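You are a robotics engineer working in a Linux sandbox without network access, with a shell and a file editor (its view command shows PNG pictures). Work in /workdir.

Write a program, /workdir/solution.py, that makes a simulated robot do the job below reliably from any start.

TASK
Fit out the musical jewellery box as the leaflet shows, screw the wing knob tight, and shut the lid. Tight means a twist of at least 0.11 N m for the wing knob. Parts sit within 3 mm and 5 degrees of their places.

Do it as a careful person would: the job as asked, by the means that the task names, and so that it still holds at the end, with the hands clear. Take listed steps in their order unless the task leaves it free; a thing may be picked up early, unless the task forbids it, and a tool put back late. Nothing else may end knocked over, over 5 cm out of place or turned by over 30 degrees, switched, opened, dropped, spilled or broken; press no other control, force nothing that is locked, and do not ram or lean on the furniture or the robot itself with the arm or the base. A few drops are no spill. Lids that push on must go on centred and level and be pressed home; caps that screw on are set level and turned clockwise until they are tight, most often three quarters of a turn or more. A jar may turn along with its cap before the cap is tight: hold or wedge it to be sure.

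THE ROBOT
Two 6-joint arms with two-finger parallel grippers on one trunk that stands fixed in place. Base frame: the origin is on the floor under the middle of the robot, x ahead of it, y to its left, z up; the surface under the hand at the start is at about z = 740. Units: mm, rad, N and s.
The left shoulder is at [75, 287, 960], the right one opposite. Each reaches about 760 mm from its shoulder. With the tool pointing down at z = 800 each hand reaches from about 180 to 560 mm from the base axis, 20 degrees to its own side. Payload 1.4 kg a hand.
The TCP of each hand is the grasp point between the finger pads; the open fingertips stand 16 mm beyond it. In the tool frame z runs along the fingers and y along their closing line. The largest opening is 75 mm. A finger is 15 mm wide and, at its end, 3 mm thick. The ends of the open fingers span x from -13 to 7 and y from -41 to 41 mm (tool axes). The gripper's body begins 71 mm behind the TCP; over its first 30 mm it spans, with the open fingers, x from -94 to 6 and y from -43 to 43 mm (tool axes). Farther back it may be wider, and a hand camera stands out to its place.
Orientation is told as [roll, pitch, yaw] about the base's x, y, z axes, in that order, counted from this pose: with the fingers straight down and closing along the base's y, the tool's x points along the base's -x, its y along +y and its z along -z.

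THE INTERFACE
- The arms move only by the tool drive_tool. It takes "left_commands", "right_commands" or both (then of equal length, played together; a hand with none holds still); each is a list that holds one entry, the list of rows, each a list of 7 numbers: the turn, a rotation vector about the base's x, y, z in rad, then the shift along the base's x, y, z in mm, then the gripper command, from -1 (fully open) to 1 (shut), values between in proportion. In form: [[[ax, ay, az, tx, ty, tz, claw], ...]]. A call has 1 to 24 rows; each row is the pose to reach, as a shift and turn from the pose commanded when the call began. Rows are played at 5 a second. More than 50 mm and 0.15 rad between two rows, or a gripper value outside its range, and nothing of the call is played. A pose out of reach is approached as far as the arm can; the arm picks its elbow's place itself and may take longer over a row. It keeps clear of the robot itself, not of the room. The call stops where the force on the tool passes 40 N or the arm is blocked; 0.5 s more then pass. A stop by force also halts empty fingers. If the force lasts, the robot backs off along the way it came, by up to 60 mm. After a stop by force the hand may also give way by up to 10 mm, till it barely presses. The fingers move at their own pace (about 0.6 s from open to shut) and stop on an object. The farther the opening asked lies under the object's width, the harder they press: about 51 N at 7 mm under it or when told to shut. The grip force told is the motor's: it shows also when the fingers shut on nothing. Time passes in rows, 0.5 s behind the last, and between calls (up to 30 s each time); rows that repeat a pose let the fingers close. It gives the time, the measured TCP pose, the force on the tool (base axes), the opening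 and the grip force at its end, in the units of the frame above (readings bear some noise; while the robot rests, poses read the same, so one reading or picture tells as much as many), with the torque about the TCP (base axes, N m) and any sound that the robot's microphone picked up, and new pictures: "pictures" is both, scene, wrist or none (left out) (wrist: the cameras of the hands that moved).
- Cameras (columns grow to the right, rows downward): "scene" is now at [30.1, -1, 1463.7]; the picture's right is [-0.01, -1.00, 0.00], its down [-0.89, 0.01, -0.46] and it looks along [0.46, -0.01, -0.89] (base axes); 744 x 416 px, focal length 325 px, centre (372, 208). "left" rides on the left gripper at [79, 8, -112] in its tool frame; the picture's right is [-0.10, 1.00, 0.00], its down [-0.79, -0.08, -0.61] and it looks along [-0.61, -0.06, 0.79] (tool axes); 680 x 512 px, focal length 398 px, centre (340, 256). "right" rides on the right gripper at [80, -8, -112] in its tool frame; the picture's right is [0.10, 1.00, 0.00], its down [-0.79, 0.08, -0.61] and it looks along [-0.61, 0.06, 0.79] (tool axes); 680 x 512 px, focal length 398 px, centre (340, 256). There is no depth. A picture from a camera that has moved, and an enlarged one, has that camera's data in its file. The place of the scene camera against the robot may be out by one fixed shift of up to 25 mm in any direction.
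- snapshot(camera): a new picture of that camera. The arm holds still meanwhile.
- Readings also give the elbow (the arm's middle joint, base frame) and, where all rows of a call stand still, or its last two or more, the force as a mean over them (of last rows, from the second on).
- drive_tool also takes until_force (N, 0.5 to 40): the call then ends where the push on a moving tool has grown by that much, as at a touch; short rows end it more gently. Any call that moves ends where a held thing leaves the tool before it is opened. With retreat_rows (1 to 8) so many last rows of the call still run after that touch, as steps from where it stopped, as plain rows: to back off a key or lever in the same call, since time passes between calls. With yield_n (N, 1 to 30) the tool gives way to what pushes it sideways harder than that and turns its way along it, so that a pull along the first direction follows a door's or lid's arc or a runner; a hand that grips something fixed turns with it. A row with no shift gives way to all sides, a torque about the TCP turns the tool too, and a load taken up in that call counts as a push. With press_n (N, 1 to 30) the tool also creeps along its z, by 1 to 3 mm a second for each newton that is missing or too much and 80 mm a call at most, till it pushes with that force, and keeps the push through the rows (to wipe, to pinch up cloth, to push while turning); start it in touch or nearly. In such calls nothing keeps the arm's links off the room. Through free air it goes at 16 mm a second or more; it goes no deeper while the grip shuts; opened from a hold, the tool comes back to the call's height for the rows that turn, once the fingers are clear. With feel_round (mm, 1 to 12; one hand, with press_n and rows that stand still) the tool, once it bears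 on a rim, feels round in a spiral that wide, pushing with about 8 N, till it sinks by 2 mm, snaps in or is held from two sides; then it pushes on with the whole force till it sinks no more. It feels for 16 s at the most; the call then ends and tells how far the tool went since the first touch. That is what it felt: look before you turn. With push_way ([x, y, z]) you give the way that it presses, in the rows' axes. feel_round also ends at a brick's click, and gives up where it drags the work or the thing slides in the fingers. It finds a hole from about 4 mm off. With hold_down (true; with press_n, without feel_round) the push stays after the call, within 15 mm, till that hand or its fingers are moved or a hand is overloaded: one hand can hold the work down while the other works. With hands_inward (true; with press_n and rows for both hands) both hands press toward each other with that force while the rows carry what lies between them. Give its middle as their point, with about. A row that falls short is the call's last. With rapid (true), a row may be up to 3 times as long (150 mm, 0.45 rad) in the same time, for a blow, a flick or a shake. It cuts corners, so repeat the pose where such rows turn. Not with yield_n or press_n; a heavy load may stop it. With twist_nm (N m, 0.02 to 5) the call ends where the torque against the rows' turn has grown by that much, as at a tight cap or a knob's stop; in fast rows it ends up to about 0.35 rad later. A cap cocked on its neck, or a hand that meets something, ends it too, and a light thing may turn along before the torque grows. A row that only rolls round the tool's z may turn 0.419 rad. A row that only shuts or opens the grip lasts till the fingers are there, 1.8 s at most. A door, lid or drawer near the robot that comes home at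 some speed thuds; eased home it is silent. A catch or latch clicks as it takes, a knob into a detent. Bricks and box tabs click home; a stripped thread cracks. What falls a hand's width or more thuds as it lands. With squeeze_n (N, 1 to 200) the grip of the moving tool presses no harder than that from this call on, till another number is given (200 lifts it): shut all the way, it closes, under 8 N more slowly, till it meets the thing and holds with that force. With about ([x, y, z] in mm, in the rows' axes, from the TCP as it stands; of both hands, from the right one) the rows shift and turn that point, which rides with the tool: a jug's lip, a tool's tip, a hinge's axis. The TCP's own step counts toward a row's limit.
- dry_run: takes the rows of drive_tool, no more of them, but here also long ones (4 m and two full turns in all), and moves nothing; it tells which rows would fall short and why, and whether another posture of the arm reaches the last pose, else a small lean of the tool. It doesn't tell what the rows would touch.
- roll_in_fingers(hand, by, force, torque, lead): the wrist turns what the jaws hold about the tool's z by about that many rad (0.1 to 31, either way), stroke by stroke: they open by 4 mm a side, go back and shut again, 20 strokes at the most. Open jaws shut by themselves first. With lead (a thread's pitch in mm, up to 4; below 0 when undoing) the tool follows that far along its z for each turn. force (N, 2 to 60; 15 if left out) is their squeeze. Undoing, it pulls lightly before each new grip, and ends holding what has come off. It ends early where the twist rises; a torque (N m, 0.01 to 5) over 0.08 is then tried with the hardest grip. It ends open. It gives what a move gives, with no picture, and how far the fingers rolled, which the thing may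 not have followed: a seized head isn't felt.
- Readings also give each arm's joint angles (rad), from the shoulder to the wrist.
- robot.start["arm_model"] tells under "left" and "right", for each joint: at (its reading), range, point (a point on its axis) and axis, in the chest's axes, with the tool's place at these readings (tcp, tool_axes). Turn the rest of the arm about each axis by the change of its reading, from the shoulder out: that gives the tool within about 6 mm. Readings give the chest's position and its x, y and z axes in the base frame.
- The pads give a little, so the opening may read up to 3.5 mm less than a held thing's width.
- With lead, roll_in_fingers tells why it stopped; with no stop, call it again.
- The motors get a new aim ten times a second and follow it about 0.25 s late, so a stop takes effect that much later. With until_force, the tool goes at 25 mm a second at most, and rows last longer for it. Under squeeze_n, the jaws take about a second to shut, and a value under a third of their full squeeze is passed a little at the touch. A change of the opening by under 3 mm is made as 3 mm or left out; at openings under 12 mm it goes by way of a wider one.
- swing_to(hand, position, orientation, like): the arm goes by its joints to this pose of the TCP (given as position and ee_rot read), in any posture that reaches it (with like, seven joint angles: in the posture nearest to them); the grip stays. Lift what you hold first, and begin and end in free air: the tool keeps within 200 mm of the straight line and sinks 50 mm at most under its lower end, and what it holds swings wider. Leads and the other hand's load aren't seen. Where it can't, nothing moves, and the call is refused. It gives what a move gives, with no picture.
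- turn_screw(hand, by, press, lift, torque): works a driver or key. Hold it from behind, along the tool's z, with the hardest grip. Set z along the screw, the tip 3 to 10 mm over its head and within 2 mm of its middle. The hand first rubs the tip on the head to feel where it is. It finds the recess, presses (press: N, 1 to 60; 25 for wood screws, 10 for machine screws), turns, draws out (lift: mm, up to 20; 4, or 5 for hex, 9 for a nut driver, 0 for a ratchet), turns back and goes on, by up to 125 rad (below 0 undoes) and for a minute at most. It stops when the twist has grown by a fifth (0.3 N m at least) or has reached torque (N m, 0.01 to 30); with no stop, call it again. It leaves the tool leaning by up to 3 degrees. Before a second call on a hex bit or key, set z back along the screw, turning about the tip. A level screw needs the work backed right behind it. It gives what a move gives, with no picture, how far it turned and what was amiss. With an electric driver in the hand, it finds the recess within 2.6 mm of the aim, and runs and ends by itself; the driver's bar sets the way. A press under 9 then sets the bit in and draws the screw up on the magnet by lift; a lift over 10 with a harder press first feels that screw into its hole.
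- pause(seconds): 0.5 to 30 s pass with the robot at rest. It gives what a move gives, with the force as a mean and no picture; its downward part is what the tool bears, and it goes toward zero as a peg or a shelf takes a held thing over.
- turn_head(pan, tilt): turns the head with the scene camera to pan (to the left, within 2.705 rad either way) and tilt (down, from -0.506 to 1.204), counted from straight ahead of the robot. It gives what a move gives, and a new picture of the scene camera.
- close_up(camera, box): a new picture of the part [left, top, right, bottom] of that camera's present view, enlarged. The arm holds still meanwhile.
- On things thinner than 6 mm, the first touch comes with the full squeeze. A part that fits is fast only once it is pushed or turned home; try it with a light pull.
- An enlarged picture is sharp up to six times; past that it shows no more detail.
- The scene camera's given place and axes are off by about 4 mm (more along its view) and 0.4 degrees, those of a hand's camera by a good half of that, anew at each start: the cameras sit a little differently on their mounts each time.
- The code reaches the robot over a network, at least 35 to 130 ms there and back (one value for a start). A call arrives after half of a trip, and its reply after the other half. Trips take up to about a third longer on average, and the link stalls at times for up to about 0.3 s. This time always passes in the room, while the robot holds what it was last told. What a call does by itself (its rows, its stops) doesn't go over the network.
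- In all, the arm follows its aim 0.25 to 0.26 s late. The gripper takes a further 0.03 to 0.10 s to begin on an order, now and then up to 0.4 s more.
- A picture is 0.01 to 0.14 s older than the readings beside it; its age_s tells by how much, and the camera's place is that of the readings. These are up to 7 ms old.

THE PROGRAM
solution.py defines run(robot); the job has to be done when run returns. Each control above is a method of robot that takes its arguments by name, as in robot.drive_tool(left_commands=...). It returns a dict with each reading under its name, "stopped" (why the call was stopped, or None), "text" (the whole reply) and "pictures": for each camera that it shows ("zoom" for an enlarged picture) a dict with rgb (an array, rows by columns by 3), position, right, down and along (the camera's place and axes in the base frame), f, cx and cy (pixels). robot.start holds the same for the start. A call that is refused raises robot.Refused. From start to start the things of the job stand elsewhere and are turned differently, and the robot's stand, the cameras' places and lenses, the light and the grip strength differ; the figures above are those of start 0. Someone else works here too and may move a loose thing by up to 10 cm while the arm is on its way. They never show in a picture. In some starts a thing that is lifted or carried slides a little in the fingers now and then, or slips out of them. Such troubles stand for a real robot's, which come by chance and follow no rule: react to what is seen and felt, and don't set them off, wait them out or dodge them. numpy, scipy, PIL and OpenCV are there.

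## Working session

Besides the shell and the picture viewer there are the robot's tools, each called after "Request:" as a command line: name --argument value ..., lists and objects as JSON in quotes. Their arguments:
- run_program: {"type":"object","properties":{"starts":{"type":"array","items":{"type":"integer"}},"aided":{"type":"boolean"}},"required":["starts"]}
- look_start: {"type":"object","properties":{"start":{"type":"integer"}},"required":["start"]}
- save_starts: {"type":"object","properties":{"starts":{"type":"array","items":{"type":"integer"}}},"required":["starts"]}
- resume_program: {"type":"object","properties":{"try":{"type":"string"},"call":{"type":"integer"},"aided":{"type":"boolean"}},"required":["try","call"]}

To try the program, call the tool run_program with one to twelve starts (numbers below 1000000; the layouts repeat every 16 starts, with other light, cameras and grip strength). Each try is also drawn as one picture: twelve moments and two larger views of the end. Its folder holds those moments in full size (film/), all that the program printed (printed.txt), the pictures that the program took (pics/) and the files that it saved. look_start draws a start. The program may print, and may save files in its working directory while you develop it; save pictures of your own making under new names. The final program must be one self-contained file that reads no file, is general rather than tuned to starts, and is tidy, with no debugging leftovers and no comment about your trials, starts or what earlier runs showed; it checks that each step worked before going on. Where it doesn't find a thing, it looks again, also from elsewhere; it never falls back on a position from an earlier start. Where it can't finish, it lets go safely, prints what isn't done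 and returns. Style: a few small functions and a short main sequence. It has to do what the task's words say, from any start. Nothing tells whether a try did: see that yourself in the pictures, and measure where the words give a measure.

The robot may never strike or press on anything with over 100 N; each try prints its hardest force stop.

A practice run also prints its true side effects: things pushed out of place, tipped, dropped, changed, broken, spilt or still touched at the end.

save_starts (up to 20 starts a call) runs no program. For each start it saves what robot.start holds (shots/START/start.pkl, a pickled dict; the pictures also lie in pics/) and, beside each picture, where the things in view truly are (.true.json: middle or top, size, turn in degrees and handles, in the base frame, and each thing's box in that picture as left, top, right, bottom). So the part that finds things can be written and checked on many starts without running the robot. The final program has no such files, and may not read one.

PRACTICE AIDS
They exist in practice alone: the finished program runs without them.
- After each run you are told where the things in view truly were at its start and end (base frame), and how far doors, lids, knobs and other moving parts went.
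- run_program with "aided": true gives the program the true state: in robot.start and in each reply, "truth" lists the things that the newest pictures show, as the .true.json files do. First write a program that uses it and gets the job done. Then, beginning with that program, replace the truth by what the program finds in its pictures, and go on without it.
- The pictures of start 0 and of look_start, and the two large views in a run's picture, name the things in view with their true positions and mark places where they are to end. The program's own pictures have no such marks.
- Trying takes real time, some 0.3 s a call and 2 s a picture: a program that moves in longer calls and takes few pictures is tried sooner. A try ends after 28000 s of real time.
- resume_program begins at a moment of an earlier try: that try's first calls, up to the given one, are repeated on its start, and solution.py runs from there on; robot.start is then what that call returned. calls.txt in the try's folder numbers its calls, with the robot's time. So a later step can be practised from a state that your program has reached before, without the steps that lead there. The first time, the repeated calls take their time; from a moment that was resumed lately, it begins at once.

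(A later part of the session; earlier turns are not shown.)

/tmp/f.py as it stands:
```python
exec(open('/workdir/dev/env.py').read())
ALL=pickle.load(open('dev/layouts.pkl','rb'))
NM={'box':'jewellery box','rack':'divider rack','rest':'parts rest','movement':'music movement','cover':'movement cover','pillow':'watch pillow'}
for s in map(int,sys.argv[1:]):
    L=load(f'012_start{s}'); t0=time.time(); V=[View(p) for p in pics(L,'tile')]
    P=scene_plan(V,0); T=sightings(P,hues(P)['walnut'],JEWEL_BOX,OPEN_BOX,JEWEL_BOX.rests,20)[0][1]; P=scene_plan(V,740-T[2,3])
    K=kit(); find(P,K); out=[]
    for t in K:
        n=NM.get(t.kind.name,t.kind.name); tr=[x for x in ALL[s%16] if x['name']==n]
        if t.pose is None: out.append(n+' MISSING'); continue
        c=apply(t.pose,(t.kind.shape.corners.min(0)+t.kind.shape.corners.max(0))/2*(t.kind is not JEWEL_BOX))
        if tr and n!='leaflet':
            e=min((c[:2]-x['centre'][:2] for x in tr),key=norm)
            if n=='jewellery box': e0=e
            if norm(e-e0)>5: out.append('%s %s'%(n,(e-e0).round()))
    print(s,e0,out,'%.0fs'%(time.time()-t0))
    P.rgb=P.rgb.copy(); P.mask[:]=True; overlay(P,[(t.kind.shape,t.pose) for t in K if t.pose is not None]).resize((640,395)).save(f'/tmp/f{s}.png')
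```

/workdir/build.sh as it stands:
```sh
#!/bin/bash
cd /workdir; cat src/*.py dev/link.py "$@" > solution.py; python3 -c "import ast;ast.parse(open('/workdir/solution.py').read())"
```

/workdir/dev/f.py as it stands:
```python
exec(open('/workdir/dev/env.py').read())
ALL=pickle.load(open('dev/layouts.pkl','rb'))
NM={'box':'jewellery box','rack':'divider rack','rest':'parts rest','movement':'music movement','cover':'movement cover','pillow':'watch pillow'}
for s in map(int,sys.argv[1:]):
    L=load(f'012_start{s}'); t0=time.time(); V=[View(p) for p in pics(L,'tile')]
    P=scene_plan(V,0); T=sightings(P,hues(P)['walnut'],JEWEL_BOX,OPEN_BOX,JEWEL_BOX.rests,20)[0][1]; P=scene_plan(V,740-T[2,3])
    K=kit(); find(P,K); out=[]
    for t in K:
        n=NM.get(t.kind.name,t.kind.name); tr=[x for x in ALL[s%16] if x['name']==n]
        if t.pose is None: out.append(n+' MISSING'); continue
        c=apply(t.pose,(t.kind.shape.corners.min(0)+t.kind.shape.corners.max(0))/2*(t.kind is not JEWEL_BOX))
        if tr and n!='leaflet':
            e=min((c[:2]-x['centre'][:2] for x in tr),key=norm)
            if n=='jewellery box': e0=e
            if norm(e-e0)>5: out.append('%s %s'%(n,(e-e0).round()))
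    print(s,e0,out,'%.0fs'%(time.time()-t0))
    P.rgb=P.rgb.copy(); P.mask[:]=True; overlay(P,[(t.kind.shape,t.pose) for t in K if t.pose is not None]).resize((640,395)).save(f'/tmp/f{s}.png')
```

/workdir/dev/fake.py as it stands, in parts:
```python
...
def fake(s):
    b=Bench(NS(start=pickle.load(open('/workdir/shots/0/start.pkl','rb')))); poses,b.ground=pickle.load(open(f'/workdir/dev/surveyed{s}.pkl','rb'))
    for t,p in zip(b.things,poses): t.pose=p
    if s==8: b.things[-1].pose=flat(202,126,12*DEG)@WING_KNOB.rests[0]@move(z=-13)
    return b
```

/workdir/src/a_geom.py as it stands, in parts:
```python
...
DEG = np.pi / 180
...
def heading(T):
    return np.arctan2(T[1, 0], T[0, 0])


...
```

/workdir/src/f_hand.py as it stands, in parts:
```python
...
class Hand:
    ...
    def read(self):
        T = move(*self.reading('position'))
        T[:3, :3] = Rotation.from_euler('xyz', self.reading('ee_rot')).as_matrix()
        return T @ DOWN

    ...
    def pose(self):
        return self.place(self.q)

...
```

```bash
cd /workdir && cat src/j_moves.py src/k_knob.py src/m_main.py
```

```text
# ---------------------------------------------------------------- choosing how to move a thing

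@dataclass
class Hold:
    """A way for a hand to hold a thing at a place."""
    cost: float
    hand: Hand
    grasp: np.ndarray  # the tool's pose on the thing
    width: float
    place: np.ndarray = None
    gap: float = 0  # how far the fingers can open there
    rise: float = 0  # how far over the place the thing has to be let go
    askew: np.ndarray = None  # the tool's pose on the thing before that turns in between the closing fingers


def grasps(pinches, most=50):
    """The poses of the tool for these pinches, leaning by up to most degrees, each with the width between the pads."""
    return [(T @ move(z=-6 * abs(np.sin(lean))) @ turn('y', lean) @ turn('z', flip) @ move(z=-TIP), width)
            for (T, width), lean, flip in product(pinches, np.radians(range(-most, most + 1, 10)), (0, np.pi))]


def holds(bench, thing, place, choice, spares, margin, drop=0, skew=(0, 0)):
    """The ways to hold the thing at a place, or up to drop over it, with the fingers opened by one of the spares.

    skew turns the tool about the vertical and raises one finger over the other, by these angles."""
    for hand, (grasp, width) in product(bench.hands, choice):
        T = place @ grasp @ move(z=TIP)
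        T = raised(nudge(T, np.r_[0, 0, 0, skew[1] * np.cross(T[:3, 1], (0, 0, 1)) + (0, 0, skew[0])]),
                   (width / 2 + 4) * abs(skew[1])) @ move(z=-TIP)
        cost = effort(hand, T) if tilt(T) < 75 * DEG else np.inf
        if cost < np.inf:
            obstacles, itself = bench.obstacles(hand, thing), [(thing.kind.shape, place)]
            for rise, spare in product(np.arange(drop + 1), spares):
                gap = min(width + spare, 75)
                if (clearance(raised(T, rise), gap, obstacles) > margin and clearance(T, gap, itself) > 1
                        and clearance(raised(T, LIFT), gap, obstacles[:2]) > 3):
                    yield Hold(cost + (rise / 10) ** 2 + 4 / spare + 4 * norm(skew), hand, grasp, width, place, gap, rise,
                               inv(place) @ T)
                    break


def meeting(giver, taker):
    """The cost and the pose of a thing in the air that passes from one hold to the other."""
    if clearance(raised(taker.grasp, 2 * TABLE), taker.width + 16,
                 [(gripper(round(giver.width + 10)), raised(giver.grasp, 2 * TABLE))]) < 3.5:
        return np.inf, None
    left, right = (hold.grasp[:3, 2] for hold in sorted((giver, taker), key=lambda hold: hold.hand.side))
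    level = np.eye(4)
    level[:3, :3] = Rotation.align_vectors([(0, 0, -1), (0, 1, 0)], [left + right, right - left])[0].as_matrix()
    poses = [flat(340, 0, yaw, TABLE + 160) @ turn('y', pitch) @ turn('x', lean) @ level
             for yaw, pitch, lean in product((0, -0.4, 0.4), (0, -0.4), (0, -0.3, 0.3))]
    costs = [sum(effort(hold.hand, T @ hold.grasp, (0,)) for hold in (giver, taker)) / 8 for T in poses]
    return min(costs), poses[np.argmin(costs)]


def cheapest(picks, puts):
    """The cost of the best way from one of the picks to one of the puts, and that way: pick, meeting and put."""
    best = np.inf, None
    for pick, put in sorted(product(picks, puts), key=lambda pair: pair[0].cost + pair[1].cost):
        cost = pick.cost + put.cost
        if pick.hand is put.hand and pick.grasp is put.grasp and cost < best[0]:
            best = cost, (pick, None, put)
        elif pick.hand is not put.hand and cost + 8 < best[0] and -0.85 < pick.grasp[:3, 2] @ put.grasp[:3, 2] < 0.3:
            awkward, T = meeting(pick, put)
            best = min(best, (cost + 8 + awkward, (pick, T, put)), key=lambda item: item[0])
    return best


def seatings(bench, thing, seat, choice):
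    """The ways to hold a thing at its seat, from which it can be given its twist."""
    kind, puts = thing.kind, []
    for yaw in np.linspace(0, 2 * np.pi, 12 if kind.twist else 1 + kind.twofold, endpoint=False):
        for put in holds(bench, thing, bench.box.pose @ seat @ turn('z', yaw), choice, (7,), 0.5, kind.drop):
            twisted = [put.hand.solve(put.place @ turn('z', -kind.twist * share) @ put.grasp) for share in (0.5, 1)]
            if min(map(leeway, twisted)) > 0.04:
                puts.append(replace(put, cost=3 * put.cost))
    return sorted(puts, key=lambda put: put.cost)


def stopovers(bench, thing, choice, puts, limit):
    """The ways to set a thing down on the table, from where it gets to one of the puts at a cost under limit."""
    easy = [put for hand in bench.hands for put in islice((put for put in puts if put.hand is hand), 4)]
    for (x, y), yaw in product(bench.spots(thing, 5), np.radians(range(0, 360, 30))):
        onward = cheapest(holds(bench, thing, flat(x, y, yaw), [(put.grasp, put.width) for put in easy], (20,), 3), easy)[0]
        for stop in holds(bench, thing, flat(x, y, yaw), choice if onward < limit else [], (16,), 2):
            yield replace(stop, cost=stop.cost / 2 + onward + 2)


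def way_for(bench, thing, seat):
    """The next move that brings the thing to its seat: straight there, or to a handier spot on the table first."""
    kind, hand = thing.kind, bench.holding(thing)
    choice = grasps(kind.pinches)
    if hand:
        picks = [Hold(0, hand, inv(hand.held), hand.width)]
        choice.append((picks[0].grasp, hand.width))
    else:
        picks = list(holds(bench, thing, thing.pose, choice, (20, 13, 8), 3))
    if not picks:
        choice = grasps(kind.pinches, 70)
        picks = [pick for skew in product((0, -0.25, 0.25, -0.5, 0.5), (0, -0.25, 0.25))
                 for pick in holds(bench, thing, thing.pose, choice, (24, 14), 2, skew=skew)]
    puts = seatings(bench, thing, seat, choice)
    if not puts:
        raise OutOfReach(f'no hand reaches the seat of the {kind.name}')
    best = cheapest(picks, puts)
    if picks and kind.stands and best[0] > puts[0].cost + 5 + 2 * bool(hand):
        first = choice if kind.twist or thing.fallen else list({id(p.grasp): (p.grasp, p.width) for p in picks}.values())
        best = min(best, cheapest(picks, list(stopovers(bench, thing, first, puts, best[0] - 3))), key=lambda item: item[0])
    note('way', kind.name, best[0], best[1] and [(h.hand.side, h.place is not None and round(tilt(h.place @ h.grasp) / DEG), h.width, h.gap, int(h.rise)) for h in best[1][::2]])
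    if best[1] is None:
        raise Trouble(f'no hand can move the {kind.name}')
    return best[1]


# ---------------------------------------------------------------- moving things

def take(bench, thing, hold):
    """Picks a thing up."""
    hand = hold.hand
    hand.grip(hold.gap)
    bench.reach(hand, thing.pose @ hold.askew)
    for height, seen, reach in ((50, thing.holder or thing, 25), (10, thing, 5)):
        hand.glide(raised(thing.pose @ hold.askew, height))
        bench.sight(hand, seen, reach)
    T = thing.pose @ hold.askew
    hand.glide(T, 5)
    hand.settle(T, 1.2)
    hand.seize(thing, hold)
    thing.holder = None
    hand.glide(raised(hand.pose, 12), 4)
    hand.glide(raised(T, LIFT))
    hand.check_load(hand.look(), [np.zeros(6), between(hand.held, inv(hold.askew))])


def pass_over(bench, pick, meet, put):
    """Passes the load from one hand to the other."""
    giver, taker, thing = pick.hand, put.hand, pick.hand.load
    bench.park(taker)
    bench.go(giver, meet @ inv(giver.held))
    giver.check_load(giver.look())
    pose = giver.pose @ giver.held
    shape = joined((giver.form, move()), (Shape(fingers(giver.gap + 1, FINGER[:3]), 50), inv(giver.held)), step=1.5)
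    taker.grip(min(put.width + 16, 75))
    bench.go(taker, pose @ put.grasp @ move(z=-70))
    for back, reach in ((45, 15), (18, 4)):
        taker.glide(pose @ put.grasp @ move(z=-back), 6)
        view = taker.look()
        view.pose = taker.pose @ taker.mount
        T, support = locate(view, shape, pose, reach * np.array([0.6, 0.6, 0.6, 0.002, 0.002, 0.002]), reach)
        note('pass', support, between(pose, T))
        pose = T
        if support < 0.3:
            raise Trouble(f'the {thing.kind.name} is not to be seen in the {giver.side} hand')
    taker.glide(pose @ put.grasp, 3)
    taker.settle(pose @ put.grasp, 1)
    taker.seize(thing, put)
    giver.load = None
    giver.grip(min(pick.width + 12, 75))
    giver.glide(giver.pose @ move(z=-50), 6)
    bench.park(giver)
    taker.check_load(taker.look())


def let_go(hand, gap):
    """Opens the fingers and draws them up."""
    hand.slacken()
    hand.load = None
    hand.grip(gap)
    hand.glide(raised(hand.pose, 10), 4)
    hand.glide(raised(hand.pose, 40))


def set_down(bench, hold):
    """Sets the load down on the table."""
    hand, thing = hold.hand, hold.hand.load
    bench.reach(hand, hold.place @ inv(hand.held))
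    hand.check_load(hand.look())
    T = hold.place @ inv(hand.held)
    hand.glide(raised(T, 10))
    hand.glide(raised(T, -3), 3)
    thing.pose = hold.place
    let_go(hand, hold.gap)


def lower(hand, T, middle, size):
    """Lowers the tool to T; where its load catches on a rim, feels round about its middle till it sinks."""
    radii = [0.8, 1.3, 1.8, 2.4, 3.0, 3.6]
    while (above := hand.pose[2, 3] - T[2, 3]) > 1.6:
        hand.glide(raised(T, max(above - 6, -1.5)), 2)
        now = hand.pose[2, 3] - T[2, 3]
        note('lower', hand.reading('contact_force'), between(T, hand.pose))
        if now > max(above - 2.5, 1.6):
            if not radii:
                raise Trouble(f'the {hand.load.kind.name} does not go in')
            radius = radii.pop(0)
            ring = [nudge(middle, radius * np.array([np.cos(a), np.sin(a), 0, 0, 0, np.sin(1.5 * a) / size]))
                    for a in np.linspace(0, 4 * np.pi, 17)]
            hand.follow([hand.solve(raised(M @ inv(middle) @ T, now)) for M in ring + [middle]], 2.5)
            note('ring', radius, hand.reading('contact_force'), between(T, hand.pose))


def start_thread(hand, seat):
    """Feels the knob onto its stud and turns it as far as the arm allows."""
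    def aim(angle, radius=0.0, phase=0.0):
        return hand.solve(move(radius * np.cos(phase), radius * np.sin(phase), -1) @ seat @ turn('z', -angle) @ inv(hand.held))

    hand.glide(raised(seat @ inv(hand.held), -2), 1.5)
    hand.follow([aim(0, 2 * np.sin(phase / 8), phase) for phase in np.linspace(0, 8 * np.pi, 33)], 2.5)
    note('thread', hand.reading('contact_force'), between(seat, hand.pose @ hand.held))
    hand.follow(list(takewhile(lambda q: leeway(q) > 0.02, map(aim, np.radians(range(0, 181, 6))))), 3)
    note('thread', hand.reading('contact_force'), between(seat, hand.pose @ hand.held))


def bring_in(bench, hold):
    """Lowers the load into the box and lets it go there."""
    hand, thing, kind = hold.hand, hold.hand.load, hold.hand.load.kind
    seat = inv(bench.box.pose) @ hold.place

    def tool(height):
        return raised(bench.box.pose @ seat @ inv(hand.held), height)

    bench.reach(hand, tool(0))
    for height, reach in ((kind.entry + 24, 15), (kind.entry + 9, 4)):
        hand.glide(tool(height))
        bench.sight(hand, bench.box, reach)
    hand.glide(tool(kind.entry + 4), 3)
    hand.settle(tool(kind.entry + 4), 0.6)
    note('over', 0, between(tool(kind.entry + 4), hand.pose))
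    if kind.twist:
        start_thread(hand, bench.box.pose @ seat)
        seat = flat(*seat[:2, 3], heading(inv(bench.box.pose) @ hand.pose @ hand.held), seat[2, 3])
    else:
        lower(hand, tool(hold.rise), bench.box.pose @ seat, kind.shape.radius)
    thing.holder, thing.slot, thing.pose = bench.box, seat, bench.box.pose @ seat
    let_go(hand, hold.gap)


def fit(bench, kind, seat):
    """Brings a thing of this kind to its seat in the box."""
    thing = bench.fetchable(kind)
    for _ in range(9):
        pick, meet, put = way_for(bench, thing, seat)
        if not pick.hand.load:
            take(bench, thing, pick)
        elif meet is not None:
            pass_over(bench, pick, meet, put)
        elif put.place[2, 3] < TABLE + 2:
            set_down(bench, put)
        else:
            bring_in(bench, put)
            bench.inspect(put.hand, thing)
            tell(bench, thing)
            return
    raise Trouble(f'the {kind.name} does not get to its seat')


# ---------------------------------------------------------------- the wing knob

TIGHT = 0.2  # N m of twist beyond that of the free-running knob
PIECES = 8  # the twist is read so often in a half turn


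def spanner(knob, hand, lean):
    """The pose of fingertips that stand over the knob, leaning outward, and the gap that its wings need."""
    gap = 6.5 + 14 * np.tan(lean)
    T = flat(*knob[:2, 3], bearing(hand, knob), knob[2, 3] + 18 + (gap / 2 + 3) * np.sin(lean))
    return T @ turn('y', -lean) @ DOWN @ move(z=3 - TIP), gap


def stroke_plan(bench, knob):
    """The hand, the lean and the first roll for the easiest half turns of the knob."""
    def cost(hand, lean, first):
        poses = [spanner(knob.pose, hand, lean)[0] @ turn('z', first + roll) for roll in np.linspace(0, np.pi, 7)]
        room = min(leeway(hand.solve(raised(T, height))) for T in poses for height in (-5, 30))
        free = room > 0.04 and all(clearance(T, 50, bench.obstacles(hand, knob)) > 2 for T in poses)
        return (0.1 / room) ** 2 + (lean / 0.25) ** 2 + (norm((hand.pose - knob.pose)[:3, 3]) > 150) if free else np.inf

    plan = min(product(bench.hands, np.radians(range(0, 31, 5)), np.radians((-110, -90, -70))), key=lambda plan: cost(*plan))
    if cost(*plan) == np.inf:
        raise OutOfReach('no hand can turn the wing knob')
    return plan


def stroke(hand, T, start, usual):
    """Rolls the tool from start to half a turn past T; true if the twist rises by enough on the way."""
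    for k, end in enumerate(np.linspace(0, np.pi, PIECES + 1)):
        if end > start:
            hand.follow([hand.solve(T @ turn('z', roll)) for roll in np.linspace(start, end, 4)[1:]])
            twist, start = abs(hand.reading('torque') @ hand.read[:3, 2]), end
            if twist > np.median(usual[k] or 0.12) + TIGHT:
                note('tight', k, twist, usual[k])
                return True
            usual[k].append(twist)
    note('stroke', [round(float(u[-1]), 2) for u in usual if u])
    return False


def tighten(bench):
    """Screws the knob down by half turns, its wings loose between the fingers, till it is tight."""
    knob = next(thing for thing in bench.things if thing.kind is WING_KNOB)
    hand, lean, first = stroke_plan(bench, knob)
    note('strokes', hand.side, lean / DEG, first / DEG)

    def tool():
        return spanner(knob.pose, hand, lean)[0] @ turn('z', first)

    wings = inv(tool()) @ knob.pose
    roll, usual = np.arctan2(wings[1, 0], wings[0, 0]) % np.pi, [[] for _ in range(PIECES + 1)]
    hand.grip(50)
    bench.reach(hand, tool() @ turn('z', roll))
    hand.glide(raised(tool() @ turn('z', roll), 35))
    bench.sight(hand, bench.box, 15)
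    hand.glide(raised(tool() @ turn('z', roll), 18))
    bench.inspect(hand, knob)
    for _ in range(22):
        hand.glide(tool() @ turn('z', roll), 4)
        hand.grip(spanner(knob.pose, hand, lean)[1])
        tight = stroke(hand, tool(), roll, usual)
        hand.slacken()
        hand.grip(50)
        if tight:
            break
        knob.slot = move(z=-0.4 * (knob.slot[2, 3] > 34)) @ knob.slot
        knob.pose, roll = bench.box.pose @ knob.slot, 0
        hand.follow([hand.solve(tool() @ turn('z', back)) for back in np.linspace(np.pi, 0, 23)[1:]])
    knob.pose = flat(*knob.pose[:2, 3], heading(hand.pose), knob.pose[2, 3])
    knob.slot = inv(bench.box.pose) @ knob.pose
    hand.glide(raised(hand.pose, 30))
    if not tight:
        raise Trouble('the wing knob does not get tight')
    bench.inspect(hand, knob)
    tell(bench, knob)


# ---------------------------------------------------------------- recovering from trouble

TRIES = 6


def back_off(hand):
    """Draws the tool away from its work; empty fingers open a little first."""
    low = hand.pose[2, 3] < TABLE + LIFT
    if not hand.load and hand.gap < 60:
        hand.grip(hand.gap + 12)
    hand.glide(raised(hand.pose, LIFT) if low else hand.pose @ move(z=-50 * (not hand.load)), 6)
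    hand.resync()


def put_aside(bench, hand):
    """Lays the load on the table, however it sits in the fingers."""
    thing, ways = hand.load, []
    for (x, y), yaw in product(bench.spots(thing, 8), np.radians(range(0, 360, 30))):
        T = flat(x, y, yaw) @ turn('y', -0.2) @ DOWN
        corners = np.vstack([apply(hand.held, thing.kind.shape.corners), gripper(round(hand.gap)).corners])
        T = move(*-(T[:3, :3] @ hand.held[:3, 3])[:2], TABLE + 3 - apply(T, corners)[:, 2].min()) @ T
        ways.append((effort(hand, T) + 100 * (clearance(T, 75, bench.obstacles(hand)) < 3), T))
    if not ways:
        raise Trouble(f'there is no room for the {thing.kind.name}')
    T = min(ways, key=lambda way: way[0])[1]
    bench.reach(hand, T)
    hand.glide(T, 5)
    thing.pose, thing.fallen = None, True
    let_go(hand, min(hand.width + 20, 75))


def recover(bench, keep=True):
    """Frees the hands; a load stays in the fingers only if it is to be kept and is seen to sit well."""
    for hand in sorted(bench.hands, key=lambda hand: bool(hand.load)):
        if hand.load and hand.gap < 0.5 * hand.width:
            hand.load.pose, hand.load.fallen, hand.load = None, True, None
        if hand.pose[0, 3] > 200 or abs(hand.pose[1, 3]) < 480:
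            back_off(hand)
    for hand in bench.hands:
        if hand.load:
            try:
                hand.check_load(hand.look())
            except Trouble:
                keep = False
            if not keep:
                put_aside(bench, hand)


def attempt(bench, step):
    """Carries out a step, and after trouble tries again; true once it is done."""
    trouble = None
    for count in range(TRIES):
        try:
            if trouble:
                recover(bench, keep=count % 3 > 0 and not isinstance(trouble, OutOfReach))
            if isinstance(trouble, OutOfReach):
                draw_nearer(bench)
            step(bench)
            return True
        except Trouble as error:
            trouble = error
            print(trouble)
            note('TROUBLE', trouble)
            tell(bench, None)
    return False


def stand_clear(bench):
    recover(bench, keep=False)
    bench.park(*bench.hands)


# ---------------------------------------------------------------- the main sequence

def steps():
    for kind, seat in SEATS:
        yield f'fit the {kind.name}', partial(fit, kind=kind, seat=seat)
        if kind is WING_KNOB:
            yield 'screw the wing knob tight', tighten
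    yield 'shut the lid', shut
    yield 'put the box back', push_back


def run(robot):
    bench, todo = Bench(robot), list(steps())
    while todo and attempt(bench, todo[0][1]):
        todo.pop(0)
    attempt(bench, stand_clear)
    print('not done: ' + ', '.join(name for name, _ in todo) if todo else 'done')
```

```bash
cd /workdir && cat src/l_lid.py; for f in link env fake p l mk sv blob fg; do echo "#### $f"; cat dev/$f.py; done
```

```text
# ---------------------------------------------------------------- the lid

BALANCE = 73 * DEG  # the lid falls shut from below this angle and open from above it


def lid_at(angle):
    return HINGE @ turn('x', -angle)


def lifting(spot, lean, flip):
    """The track of fingers that hold the lid by a wall: their pose and their gap for each angle of the lid."""
    way = turn('x', lean) @ turn('z', np.pi / 2) if abs(spot[0]) > 100 else turn('y', lean)
    return lambda angle: (lid_at(angle) @ move(*spot, 10) @ way @ turn('z', flip) @ move(z=7 - TIP), 22)


def carrying(top, spot, swings, leans, flip):
    """The track of open fingers that carry an edge of the lid between them and at last slide out from under it."""
    def at(angle):
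        swing = np.interp(angle, (0.2, top), swings[::-1])
        lean = np.interp(angle, (0.2, BALANCE, top), (45 * DEG, *leans[::-1]))
        gap = min(75, (33 + 22 * abs(np.sin(lean))) / np.cos(lean) + 12)
        bearing = np.clip(lean / (15 * DEG), -1, 1)
        inset = 1 / max(np.sin(swing) / (112 - abs(spot[0])), np.cos(swing) / (134.45 + spot[1]))
        edge = (move(*spot, 16.5 * (1 - bearing)) @ turn('z', np.sign(spot[0]) * swing)
                @ move(y=-inset) @ turn('x', -np.pi / 2 - lean))
        overlap = min(22, (16 - spot[1]) * angle - 4)
        return lid_at(angle) @ edge @ move(0, -bearing * gap / 2, overlap - TIP) @ turn('z', flip), gap
    return at


def workable(bench, tracks, angles, wanted):
    """The handiest few of the hands' tracks that keep clear of everything at these angles of the lid."""
    def cost(hand, track):
        return max((0.1 / max(leeway(hand.solve(box @ track(angle)[0])), 1e-3)) ** 2 for angle in angles)

    def clear(hand, track):
        things = bench.obstacles(hand, bench.box)
        return all(clearance(box @ T, gap, things[:2]) > 5 and clearance(box @ T, gap, things + [(BOX, box)]) > 0.5
                   and clearance(box @ T, gap + 8, [(LID, box @ lid_at(angle))]) > 1
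                   for angle in angles for T, gap in [track(angle)])

    box = bench.box.pose
    rated = sorted(((cost(hand, track) + extra, hand, track) for hand in bench.hands for extra, track in tracks),
                   key=lambda item: item[0])
    return [item for side in bench.hands
            for item in islice((item for item in rated if item[1] is side and item[0] < 7 and clear(*item[1:])), wanted)]


def lift_tracks():
    walls = [*product((-108.5, 108.5), (-50, -80, -105)), *product((-88, -45, 0, 45, 88), [-131])]
    return [(40 / -spot[1], lifting(spot, lean, flip))
            for spot, lean, flip in product(walls, np.radians(range(-40, 51, 10)), (0, np.pi))]


def fork_tracks(top):
    edges = [((x * s, -y), swings) for s in BOTH
             for x, y, choice in ((96, 118.5, (0, 22, 45, 68, 90)), (96, 80, (55, 80, 105)), (35, 118.5, (0, 22, 45)))
             for swings in product(np.radians(choice), repeat=2)]
    return [(150 / norm(spot) + abs(swings[0] - swings[1]) / 3 - leans[0], carrying(top, spot, swings, leans, flip))
            for (spot, swings), leans, flip in product(edges, np.radians(((0, 0), (-22, 0), (-42, -10))), (0, np.pi))]


def lid_plan(bench):
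    """How one hand raises the lid and the other takes it over: the angle for that, and each hand with its track."""
    box = bench.box.pose
    for top in np.radians((115, 130, 142)):
        lifts = workable(bench, lift_tracks(), np.linspace(np.pi, top, 3), 40)
        forks = workable(bench, fork_tracks(top), np.linspace(top, 0.04, 5), 40) if lifts else []
        for (_, lifter, lift), (_, carrier, fork) in sorted(product(lifts, forks), key=lambda pair: pair[0][0] + pair[1][0]):
            if lifter is not carrier and all(
                    apart(lifter, box @ lift(top)[0] @ move(z=-back), carrier, box @ fork(top)[0] @ move(z=-out))
                    for back, out in ((0, 0), (0, 60), (50, 0))):
                return top, lifter, lift, carrier, fork
    raise OutOfReach('no hands can shut the lid')


def sight_lid(bench, hand, angles, reach):
    """Mends the hand's pose by a look at the box; gives the one of these angles at which the lid is seen, if any."""
    view, other, box = hand.look(), bench.other(hand), bench.box.pose
    view.pose = hand.pose @ hand.mount
    view.blockers = [(gripper(round(other.gap)), other.pose, 0), (CONTENTS, box, 0)]
    spread = reach * np.array([0.8, 0.8, 0.8, 0.002, 0.002, 0.002])
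    T, support, angle = max(((*locate(view, joined((BOX, move()), (LID, lid_at(angle))), box, spread, reach), angle)
                             for angle in angles), key=lambda fit: fit[1])
    note('lid', support, angle / DEG, between(box, T))
    if support > 0.4:
        hand.correct(box @ inv(T) @ hand.pose)
        return angle
    return None


def swing_lid(bench, hand, track, start, end, step=3 * DEG):
    angles = np.linspace(start, end, int(abs(end - start) / step) + 2)[1:]
    hand.follow([hand.solve(bench.box.pose @ track(angle)[0]) for angle in angles])


def pinch_lid(bench, hand, track):
    """Takes the open lid by a wall."""
    T, gap = track(np.pi)
    hand.grip(gap)
    bench.reach(hand, bench.box.pose @ T)
    for height, reach in ((55, 25), (26, 5)):
        hand.glide(raised(bench.box.pose @ T, height))
        bench.sight(hand, bench.box, reach)
    hand.glide(bench.box.pose @ T, 5)
    hand.settle(bench.box.pose @ T, 1.5)
    hand.slacken()
    hand.grip(4)
    note('lid grip', hand.gap, hand.reading('finger_force'))
    if not 5.5 < hand.gap < 10:
        raise Trouble('the fingers missed the lid')


def fork_lid(bench, hand, track, top):
    """Puts open fingers round the edge of the lid that the other hand holds up."""
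    box, T = bench.box.pose, bench.box.pose @ track(top)[0]
    hand.grip(75)
    hand.follow(route(hand, T @ move(z=-60), bench.obstacles(hand, bench.box) + [
        (BOX, box), (LID, box @ lid_at(top)), (gripper(10), bench.other(hand).pose)]))
    hand.glide(T @ move(z=-45), 6)
    angle = sight_lid(bench, hand, top + np.radians((-3, 0, 3, 6)), 18)
    if angle is None:
        raise Trouble('the raised lid is not to be seen')
    hand.glide(box @ track(angle + 1.5 * DEG)[0], 5)
    hand.grip(track(top)[1])


def lower_lid(bench, hand, track, top):
    for start, end in pairwise([top, *(angle for angle in np.radians((105, 88, 60, 40, 18)) if angle < top)]):
        hand.grip(max(track(start)[1], track(end)[1]))
        swing_lid(bench, hand, track, start, end)
        if end < 45 * DEG or end > 90 * DEG:
            sight_lid(bench, hand, end + np.radians((-4, -2, 0, 2, 4)), 8)
        tell(bench, None)
    swing_lid(bench, hand, track, end, 10 * DEG, 2 * DEG)
    hand.settle(bench.box.pose @ track(10 * DEG)[0], 1.2)
    swing_lid(bench, hand, track, 10 * DEG, 0, 0.6 * DEG)
    hand.glide(hand.pose @ move(z=-30), 6)


def shut(bench):
    """One hand raises the lid, and the other takes it over and lets it down."""
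    if bench.box.pose is None:
        bench.survey()
    top, lifter, lift, carrier, fork = lid_plan(bench)
    note('lid plan', top / DEG, lifter.side)
    pinch_lid(bench, lifter, lift)
    try:
        swing_lid(bench, lifter, lift, np.pi, top)
        fork_lid(bench, carrier, fork, top)
    except Trouble:
        back_off(carrier)
        swing_lid(bench, lifter, lift, top, np.pi)
        raise
    tell(bench, None)
    lifter.slacken()
    lifter.grip(24)
    lifter.glide(lifter.pose @ move(z=-50), 6)
    bench.park(lifter)
    lower_lid(bench, carrier, fork, top)
    angle = sight_lid(bench, carrier, np.radians((0, 1.5, 3, 6, 180)), 6)
    tell(bench, None)
    carrier.glide(raised(carrier.pose, 60))
    if angle is None or angle > 2 * DEG:
        raise Trouble('the lid is not shut')
    bench.box.kind = replace(JEWEL_BOX, shape=SHUT_BOX)


# ---------------------------------------------------------------- shifting the box

def draw_nearer(bench):
    """Slides the box toward the robot by its lid, as far as there is room."""
    box = bench.box.pose
    way = min((s * box[:3, k] for k in (0, 1) for s in BOTH), key=lambda axis: axis[0])
    others = np.vstack([apply(t.pose, t.kind.shape.points) for t in bench.standing(bench.box)
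                        if t.kind.colour and t.holder is not bench.box])
    shifts = list(takewhile(lambda M: OPEN_BOX.distance(apply(inv(M @ box), others)) > 5
                            and apply(M @ box, OPEN_BOX.corners)[:, 0].min() > 280,
                            (move(*way * distance) for distance in range(15, 51, 5))))
    choice = [item for item in workable(bench, lift_tracks(), [np.pi], 6)
              if shifts and effort(item[1], shifts[-1] @ box @ item[2](np.pi)[0]) < np.inf]
    if not choice:
        raise Trouble('the box cannot be drawn nearer')
    _, hand, track = min(choice, key=lambda item: item[0])
    pinch_lid(bench, hand, track)
    bench.home = bench.box.pose if bench.home is None else bench.home
    hand.glide(shifts[-1] @ hand.pose, 4)
    bench.place(bench.box, shifts[-1] @ bench.box.pose)
    let_go(hand, 20)
    bench.sight(hand, bench.box, 15)


def push_back(bench):
    """Pushes the shut box back to where it stood, if it was drawn nearer."""
    if bench.box.pose is None:
        bench.survey()
    while bench.home is not None and norm(away := apply(inv(bench.box.pose), bench.home[:3, 3])) > 30:
        quarter = round(np.arctan2(away[1], away[0]) * 2 / np.pi)
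        face, stretch = turn('z', quarter * np.pi / 2) @ move((-112, -67)[quarter % 2], 0, 16), abs(away).max()

        def tool(along, lean, flip):
            return bench.box.pose @ face @ move(along) @ turn('y', -lean) @ turn('z', flip) @ DOWN @ move(z=-TIP)

        hand, *stance = min(product(bench.hands, np.radians((25, 35, 45)), (0, np.pi)), key=lambda way: sum(
            effort(way[0], T) + 100 * (clearance(T, 60, bench.obstacles(way[0], bench.box)) < 8)
            for T in (tool(-25, *way[1:]), tool(stretch, *way[1:]))))
        hand.grip(60)
        bench.reach(hand, tool(-25, *stance))
        bench.sight(hand, bench.box, 15)
        hand.glide(tool(-25, *stance))
        hand.glide(tool(stretch - 10, *stance), 5)
        bench.place(bench.box, bench.box.pose @ face @ move(stretch - 7) @ inv(face))
        hand.glide(tool(-25, *stance))
        hand.glide(raised(hand.pose, LIFT))
        bench.sight(hand, bench.box, 20)
#### link


import pickle, time, sys
np.set_printoptions(suppress=True,linewidth=200,precision=2)
LOG=[]; TAG=[None]; NOTES=open('notes.txt','w'); STATE=[None]; TRUTH={}
def dd(d): return np.r_[d[:3],d[3:]/DEG].round(1)
def note(*a):
    f=lambda x: ' '.join('%.1f'%v for v in dd(x)).join('[]') if isinstance(x,np.ndarray) and x.shape==(6,) else '%.2f'%x if isinstance(x,float) else str(x)
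    print('%d %.0fs'%(len(LOG),STATE[0]['time'] if STATE[0] else 0),*map(f,a),file=NOTES,flush=True)
_call=Link.call
def _logged(s,name,**kw):
    try: r=_call(s,name,**kw)
    except Trouble as t: note('REFUSED',t); raise
    STATE[0]=s.state
    if r.get('sound'): note('SOUND',r['sound'])
    if r.get('stopped'): note('STOPPED',r['stopped'])
    LOG.append(dict(name=name,kw=kw,r={k:v for k,v in r.items() if k!='pictures'})); return r
Link.call=_logged
FITS=[]
_locate=locate
def locate(view,shape,T,spread,reach,*a,**k):
    out=_locate(view,shape,T,spread,reach,*a,**k)
    img=view.rgb.copy(); img[~view.mask]=img[~view.mask]//2+60
    _,_,uv,nm=outline(view,shape,out[0])
    if len(uv):
        off,w=match_edges(view,uv,nm,2)
        for p,o,ww in zip(uv,off,w): cv2.circle(img,tuple(np.round(p*16).astype(int).tolist()),14,(0,255,0) if ww>0.2 and abs(o)<1 else (255,0,255),-1,cv2.LINE_AA,4)
    cv2.imwrite('fit%03d_%d.jpg'%(len(LOG),len(FITS)),img[...,::-1])
    FITS.append(dict(n=len(LOG),rgb=cv2.imencode('.png',view.rgb)[1],f=view.f,centre=view.centre,pose=view.pose,mask=np.packbits(view.mask),solids=shape.solids,T=T,spread=spread,reach=reach,out=out,blockers=[(b.solids,M,m) for b,M,m in view.blockers]))
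    return out
def save(): pickle.dump(LOG,open('log.pkl','wb')); pickle.dump(FITS,open('fits.pkl','wb'))
def truth(r,name):
    t=r.get('truth',[]); t=t['things'] if isinstance(t,dict) else t
    return [x for x in t if x['name']==name]

CK={}; BASE=[0]
def checkpoint(b,tag):
    CK[tag]=dict(n=len(LOG)+BASE[0],rise=b.rise,ground=b.ground,home=b.home,things=[dict(pose=t.pose,slot=t.slot,fallen=t.fallen,holder=t.holder and b.things.index(t.holder)) for t in b.things],
        hands=[{**{k:v for k,v in vars(h).items() if k not in('link','load','form')},'load':h.load and b.things.index(h.load),'form':h.form and (h.form.solids,h.form.step,h.form.crease)} for h in b.hands])
    note('CHECKPOINT',tag,CK[tag]['n']); pickle.dump(CK,open('ck.pkl','wb'))
def restore(robot,blob):
    import base64,zlib
    cks=pickle.loads(zlib.decompress(base64.b64decode(blob))); b=Bench.__new__(Bench); b.link=Link(robot); b.things=kit(); b.box=b.things[0]; c=cks
    b.rise,b.ground,b.home,BASE[0]=c['rise'],c['ground'],c['home'],c['n']; b.hands=[]
    for t,d in zip(b.things,c['things']): vars(t).update(d); t.holder=None if d['holder'] is None else b.things[d['holder']]
    for d in c['hands']:
        h=Hand.__new__(Hand); vars(h).update(d); h.link=b.link; h.load=None if d['load'] is None else b.things[d['load']]; h.form=d['form'] and Shape(*d['form']); b.hands.append(h)
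    return b
NM={'box':'jewellery box','rack':'divider rack','rest':'parts rest','movement':'music movement','cover':'movement cover','pillow':'watch pillow'}
def tell(b,thing):
    if 'truth' not in b.link.robot.start: return
    hand=min(b.hands,key=lambda h:abs(h.pose[1,3]))
    r=b.link.call('snapshot',camera=hand.side); bx=truth(r,'jewellery box')
    if thing is None:
        note('TRUTH lid',[t.get('now') for t in truth(r,'jewellery box glass lid')],[(t['centre'],t['yaw']) for t in bx]); return
    for t in truth(r,NM.get(thing.kind.name,thing.kind.name)):
        if bx:
            B=flat(*bx[0]['centre'][:2],bx[0]['yaw']*DEG); p=apply(inv(B),t['centre'])
            if norm(p[:2]-thing.slot[:2,3])<15: note('TRUTH',t['name'],p.round(1),round((t['yaw']-bx[0]['yaw']+45)%90-45),{k:v for k,v in t.items() if k not in('name','size','box','centre','yaw')})
def run(robot,first=0,last=99):
    b=restore(robot,BLOB) if 'BLOB' in globals() else Bench(robot); todo=list(enumerate(steps()))[FIRST if 'BLOB' in globals() else first:last]
    try:
        while todo:
            checkpoint(b,str(todo[0][0])); note('STEP',todo[0][1][0])
            if not attempt(b,todo[0][1][1]): break
            todo.pop(0); save()
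        attempt(b,stand_clear); print('left:',[t[1][0] for t in todo])
    finally: save()
#### env
import glob
for f in sorted(glob.glob('/workdir/src/*.py'))+['/workdir/dev/tools.py']: exec(compile(open(f).read(),f,'exec'))
#### fake
exec(open('/workdir/dev/env.py').read())
from types import SimpleNamespace as NS
def fake(s):
    b=Bench(NS(start=pickle.load(open('/workdir/shots/0/start.pkl','rb')))); poses,b.ground=pickle.load(open(f'/workdir/dev/surveyed{s}.pkl','rb'))
    for t,p in zip(b.things,poses): t.pose=p
    if s==8: b.things[-1].pose=flat(202,126,12*DEG)@WING_KNOB.rests[0]@move(z=-13)
    return b
#### p
exec(open('/workdir/dev/fake.py').read())
for s in map(int,sys.argv[1:]):
    b=fake(s); out=[]; t0=time.time()
    for kind,seat in STEPS:
        th=[t for t in b.things if t.kind is kind and t.holder is not b.box and t.pose is not None]
        if not th: continue
        th=min(th,key=lambda t:norm((t.pose-b.box.pose)[:2,3])); o=kind.name.split()[-1][:3]
        for k in range(3):
            try: pick,meet,put=way_for(b,th,seat)
            except Trouble: o+=' FAIL'; break
            f=lambda h:'%s%d'%(h.hand.side[0].upper(),round(tilt(h.place@h.grasp)/DEG))
            o+=' '+f(pick)+('>'+f(put) if meet is not None else '')+('' if put.place[2,3]>742 else '~')+('*' if pick.gap<min(75,pick.width+13) else '')
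            th.pose=put.place
            if put.place[2,3]>742: o+='^%d'%put.rise if put.rise else ''; break
        th.slot=seat; th.holder=b.box; th.pose=b.box.pose@seat; out.append(o)
    print(s,'|'.join(out),'%.0fs'%(time.time()-t0),flush=True)
#### l
exec(open('/workdir/dev/fake.py').read())
for s in map(int,sys.argv[1:]):
    b=fake(s); t0=time.time()
    for kind,seat in STEPS:
        th=[t for t in b.things if t.kind is kind and t.holder is not b.box][0]; th.slot=seat; th.holder=b.box; th.pose=b.box.pose@seat
    try:
        top,A,la,B,fk=lid_plan(b); cv=lambda f:{k:(np.degrees(c.cell_contents).round().tolist() if k in('leans','swings','flip') else c.cell_contents) for k,c in zip(f.__code__.co_freevars,f.__closure__) if k not in('way','top')}
        print(s,round(top/DEG),A.side,*cv(la).values(),round(tilt(la(np.pi)[0])/DEG),round(tilt(la(top)[0])/DEG),'%.2f'%min(leeway(A.solve(b.box.pose@la(a)[0])) for a in np.linspace(np.pi,top,20)),'|',B.side,*cv(fk).values(),'%.2f'%min(leeway(B.solve(b.box.pose@fk(a)[0])) for a in np.linspace(top,0.03,30)),'%.0fs'%(time.time()-t0),flush=True)
    except Trouble as t: print(s,t,flush=True)
#### mk
exec(open('/workdir/dev/sv.py').read())
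out={}
for run in sys.argv[1:]:
    s=int(run.split('start')[1])%16
    if run[:3]=='012':
        V=[View(p) for p in pics(load(run),'tile')]; P=scene_plan(V,0); T=sightings(P,hues(P)['walnut'],JEWEL_BOX,OPEN_BOX,JEWEL_BOX.rests,20)[0][1]; P=scene_plan(V,740-T[2,3])
    else: P=planned(run)
    K=kit(); known=find(P,K); o=([t.pose for t in K],known_ground(P,known,[t for t in K if t.pose is not None])); pickle.dump(o,open(f'dev/surveyed{s}.pkl','wb'))
    print(s,[t.kind.name for t in K if t.pose is None],len(o[1]),flush=True)
#### sv
exec(open('/workdir/dev/env.py').read())
import json
def tiles(run,k=0):
    fs=sorted(glob.glob(f'/workdir/runs/{run}/pics/*zoom*.png')); G=[]; last=-9
    for f in fs:
        n=int(os.path.basename(f)[:3])
        if n!=last+1: G.append([])
        last=n; j=json.load(open(f[:-4]+'.json')); j['rgb']=np.array(Image.open(f).convert('RGB')); G[-1].append(View(j))
    return G[k]
def planned(run,k=0):
    V=tiles(run); P=scene_plan(V,0); T=sightings(P,hues(P)['walnut'],JEWEL_BOX,OPEN_BOX,JEWEL_BOX.rests,20)[0][1]; return scene_plan(tiles(run,k),740-T[2,3])
#### blob
import sys,pickle,zlib,base64
c=pickle.load(open(f'/workdir/runs/{sys.argv[1]}/ck.pkl','rb'))[sys.argv[2]]
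open('/workdir/dev/_blob.py','w').write('FIRST=%s\n'%sys.argv[2]+'BLOB=%r\n'%base64.b64encode(zlib.compress(pickle.dumps(c))).decode()); print('call',c['n'])
#### fg
import sys,glob
sys.path.insert(0,'/workdir')
from util import *
run=sys.argv[1]; fs=sorted(glob.glob(f'/workdir/runs/{run}/fit*.jpg'),key=lambda f:int(f.split('_')[-1][:-4]))
w=int(sys.argv[2]); sel=[f for f in fs if any(int(f.split('/fit')[-1][:3])==int(a) for a in sys.argv[3:])] if len(sys.argv)>3 else fs
ims=[]
for f in sel:
    i=Image.open(f).resize((w,w*512//680),Image.LANCZOS); ImageDraw.Draw(i).text((3,3),f.split('/')[-1],fill=(255,255,0)); ims.append(i)
grid(ims,min(len(ims),1400//w),'/tmp/a.png')
```

```bash
cd /workdir && sed -i 's/STEPS/SEATS/' dev/p.py dev/l.py && python3 - <<'E'
s=open('dev/p.py').read()
s=s.replace("except Trouble: o+=' FAIL'; break","except Trouble as t: o+=' FAIL(%s)'%type(t).__name__[:3]; break")
open('dev/p.py','w').write(s)
E
cat dev/tools.py | head -30; (timeout 550 python3 dev/p.py 0 1 2 3 4 5 6 7 > /tmp/p1.txt 2>&1 & timeout 550 python3 dev/p.py 8 9 10 11 12 13 14 15 > /tmp/p2.txt 2>&1; wait); cat /tmp/p1.txt /tmp/p2.txt
```

```text
import sys,glob,pickle,os,time
sys.path.insert(0,'/workdir')
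from PIL import Image, ImageDraw
from util import grid,load,pics
def overlay(view,items,scale=1,color=None):
    img=cv2.resize(view.rgb,None,fx=scale,fy=scale,interpolation=cv2.INTER_CUBIC).copy()
    for shape,T in items:
        _,_,uv,nm=outline(view,shape,T)
        if not len(uv): continue
        off,w=match_edges(view,uv,nm,2)
        for p,o,ww in zip(uv,off,w):
            c=color or ((0,255,0) if ww>0.2 and abs(o)<1 else (255,0,255))
            cv2.circle(img,tuple(np.round(((p+.5)*scale-.5)*16).astype(int).tolist()),12,c,-1,cv2.LINE_AA,4)
    return Image.fromarray(img)
def toolpose(st,h):
    T=move(*st[h+'_position']); T[:3,:3]=Rotation.from_euler('xyz',st[h+'_ee_rot']).as_matrix(); return T@DOWN
def calibrate(build,par,free,groups,rounds=(4,3,3,2,2),step=2.0,crease=35,spread=(50,50,50,.2,.2,.2)):
    """groups: list of [views,T]; refines the named dimensions together with the poses"""
    from scipy.optimize import least_squares
    par=dict(par)
    for reach in rounds:
        S=Shape(build(**par),step,crease); obs=[]
        for g in groups:
            if len(g)==2: g+=[g[1].copy(),spread]
            g[1]=refine(g[0],S,g[1],g[3],(reach,reach),prior=g[2])[0]
            o=[]
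            for v in g[0]:
                idx,_,uv,nm=outline(v,S,g[1])
                if not len(uv): continue
                off,w=match_edges(v,uv,nm,reach); o.append((v,idx,uv+nm*off[:,None],nm,np.sqrt(w)))
0 div L20|div R20|div L10|mov R0~ R20|cov L30^3|kno L0>R20|rol R30^10|rol R10^10|rol R30~ L0^10|pad R20^10|pil R20^10|pil R0^10 33s
1 div R0|div R0|div R0|mov R10|cov L0~ R20^3|kno L10>R0|rol R10^10|rol R0^10|rol R0^10|pad R0^10|pil R10^9|pil R10^9 34s
2 div L20|div L20|div L10|mov R0~ R10|cov L20^3|kno L30>R20|rol L0^10|rol R10^10|rol R10^10|pad R0^10|pil R20^10|pil R10^10 25s
3 div R30|div R10|div R10|mov R0~ R0|cov R30^3|kno L10>R0|rol R0^10|rol R30~ R0^10|rol R30~ R0^10|pad R0^10|pil R10^9|pil R10^9 54s
4 div L30|div L20|div L20|mov R0~ L30|cov L30^3|kno L10>R0~ L30|rol L10^10|rol L30^10|rol R0~ L10^10|pad FAIL(Tro)|pil R20~ L20^10|pil R30~ R40^10 29s
5 div R0|div R0|div R0|mov R0|cov R30^3|kno L10>R0|rol R0^10|rol R30^10|rol R0^10|pad R0^10|pil R10^9|pil R10*^9 37s
6 div L30|div R10|div L40|mov R10|cov L0~ R10^3|kno L10>R20|rol R0~ L40^10|rol R0~ L30^10|rol R40^10|pad R10^10|pil R30^9|pil R0^10 30s
7 div L10|div L10|div L0|mov R20|cov L20^3|kno L20>R20|rol R20^10|rol R10^10|rol R20^10|pad R0^10|pil R30^9|pil R0^10 22s
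8 div L0|div L0|div L0|mov R0|cov L0^3|kno L10>R0|rol R30^10|rol L10^10|rol R20^10|pad R0^10|pil R10^9|pil R10^9 52s
9 div L30|div R10|div R20|mov R0|cov L0~ R0^3|kno L10>R0|rol R0^10|rol R20^10|rol R30^10|pad R10^10|pil R10^9|pil R10^9 34s
10 div L0|div L0|div L0|mov R0~ R0|cov L10^3|kno L0>R10|rol R0^10|rol R0^10|rol R30~ L0^10|pad R0^10|pil R10^9|pil R10^9 45s
11 div L40|div L30|div L20|mov R30|cov L40^3|kno L10>R30|rol L0^10|rol R40^10|rol R40^10|pad R10^10|pil R40^10|pil R20^10 22s
12 div R30|div R20|div R20|mov R10|cov L0~ R10^3|kno L0>R0|rol R0^10|rol R0^10|rol R10^10|pad R0^10|pil R20^9|pil R10^9 32s
13 div R10|div R0|div R0|mov R0~ R0|cov L20^3|kno L10>R0|rol R0^10|rol R0^10|rol R0^10|pad R20^10|pil R0*^10|pil R10^9 42s
14 div L30|div R20|div L20|mov R0~ R10|cov FAIL(Tro)|kno L10>R0|rol R0^10|rol R30^10|rol R0^10|pad R40~ R0^10|pil R10^9|pil R10^9 34s
15 div R40|div R20|div R30|mov R10~ R20|cov L0~ R20^3|kno L0>R20|rol R20^10|rol R30^10|rol R30~ R20^10|pad R10^10|pil R30^10|pil R50~ R0^10 36s
```

```bash
cd /workdir && ./build.sh && cat > /tmp/q.py <<'E'
exec(open('/workdir/dev/fake.py').read())
np.set_printoptions(suppress=True,precision=1,linewidth=200)
for s in (4,14):
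    b=fake(s)
    for t in b.things: print(s,t.kind.name,t.pose[:3,3],round(heading(t.pose)/DEG))
E
python3 /tmp/q.py; (timeout 500 python3 dev/l.py 0 1 2 3 4 5 6 7 > /tmp/p1.txt 2>&1 & timeout 500 python3 dev/l.py 8 9 10 11 12 13 14 15 > /tmp/p2.txt 2>&1; wait); cat /tmp/p1.txt /tmp/p2.txt
```

```text
4 box [537.9  69.9 740. ] -85
4 leaflet [780.3  80.7 740. ] -83
4 rack [586.3 295.5 739.2] -4
4 long divider [589.6 340.3 747.3] -4
4 short divider [586.3 295.5 747.3] -4
4 short divider [582.9 250.6 747.3] -4
4 rest [575.3 416.3 740. ] 176
4 cover [550.4 418.3 753.1] -4
4 movement [ 520.7 -295.8  739.6] -170
4 pillow [ 589.2 -123.2  738.9] 170
4 pillow [ 599.7 -201.3  738.8] 12
4 earring pad [ 801.  -344.9  738.3] 148
4 ring roll [ 390.9 -321.1  738.2] 46
4 ring roll [ 500.1 -100.   738.1] 153
4 ring roll [401.4   5.1 737.8] 136
4 wing knob [362.3 198.1 749.7] -143
14 box [ 450. -106.  740.] -80
14 leaflet [ 697.2 -101.7  739.6] -89
14 rack [425.3 120.5 739.5] 7
14 long divider [420.  165.2 747.6] 7
14 short divider [425.3 120.5 747.6] 7
14 short divider [430.7  75.8 747.6] 7
14 rest [458.1 249.6 739.2] 8
14 cover [440.5 250.8 740.1] 8
14 movement [ 303.6 -310.6  740.5] 110
14 pillow [ 408.  -375.4  740.3] 166
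14 pillow [ 386.9 -467.9  740.6] 82
14 earring pad [ 675.  -399.5  737.7] 6
14 ring roll [ 488.8 -393.4  737.6] 58
14 ring roll [309.1 -47.9 737.8] 114
14 ring roll [ 607.8 -304.1  737.6] 46
14 wing knob [295.3 259.3 749.5] -66
0 142 right 0.0 (108.5, -80) 20 58 0.14 | left 180.0 [-22.0, 0.0] (-96, -118.5) [90.0, 45.0] 0.23 1s
1 115 right 0.0 (108.5, -105) 10 75 0.17 | left 180.0 [0.0, 0.0] (-96, -118.5) [68.0, 68.0] 0.22 2s
2 142 right 0.0 (108.5, -80) 20 58 0.17 | left 180.0 [-22.0, 0.0] (-96, -118.5) [90.0, 45.0] 0.34 1s
3 115 right 0.0 (45, -131) 20 67 0.28 | left 180.0 [0.0, 0.0] (-96, -80) [80.0, 80.0] 0.24 2s
4 no hands can shut the lid
5 115 left 180.0 (-45, -131) 50 74 0.22 | right 180.0 [-22.0, 0.0] (96, -118.5) [45.0, 45.0] 0.27 2s
6 130 right 0.0 (-88, -131) 30 56 0.04 | left 0.0 [0.0, 0.0] (96, -118.5) [90.0, 68.0] 0.19 3s
7 130 left 0.0 (-108.5, -105) 20 70 0.09 | right 0.0 [-22.0, 0.0] (96, -118.5) [90.0, 45.0] 0.26 1s
8 115 left 180.0 (-45, -131) 30 69 0.58 | right 180.0 [-22.0, 0.0] (96, -118.5) [68.0, 68.0] 0.27 2s
9 130 right 0.0 (108.5, -105) 20 70 0.28 | left 180.0 [0.0, 0.0] (-96, -118.5) [90.0, 68.0] 0.32 2s
10 115 right 0.0 (45, -131) 30 69 0.43 | left 0.0 [0.0, 0.0] (-96, -118.5) [68.0, 68.0] 0.22 3s
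11 no hands can shut the lid
12 130 right 0.0 (108.5, -105) 20 70 0.04 | left 180.0 [-22.0, 0.0] (-96, -118.5) [90.0, 45.0] 0.21 1s
13 115 right 0.0 (88, -131) 10 65 0.36 | left 180.0 [0.0, 0.0] (-96, -80) [80.0, 80.0] 0.18 2s
14 142 right 0.0 (108.5, -80) 20 58 0.07 | left 180.0 [0.0, 0.0] (-96, -118.5) [90.0, 68.0] 0.25 1s
15 no hands can shut the lid
```

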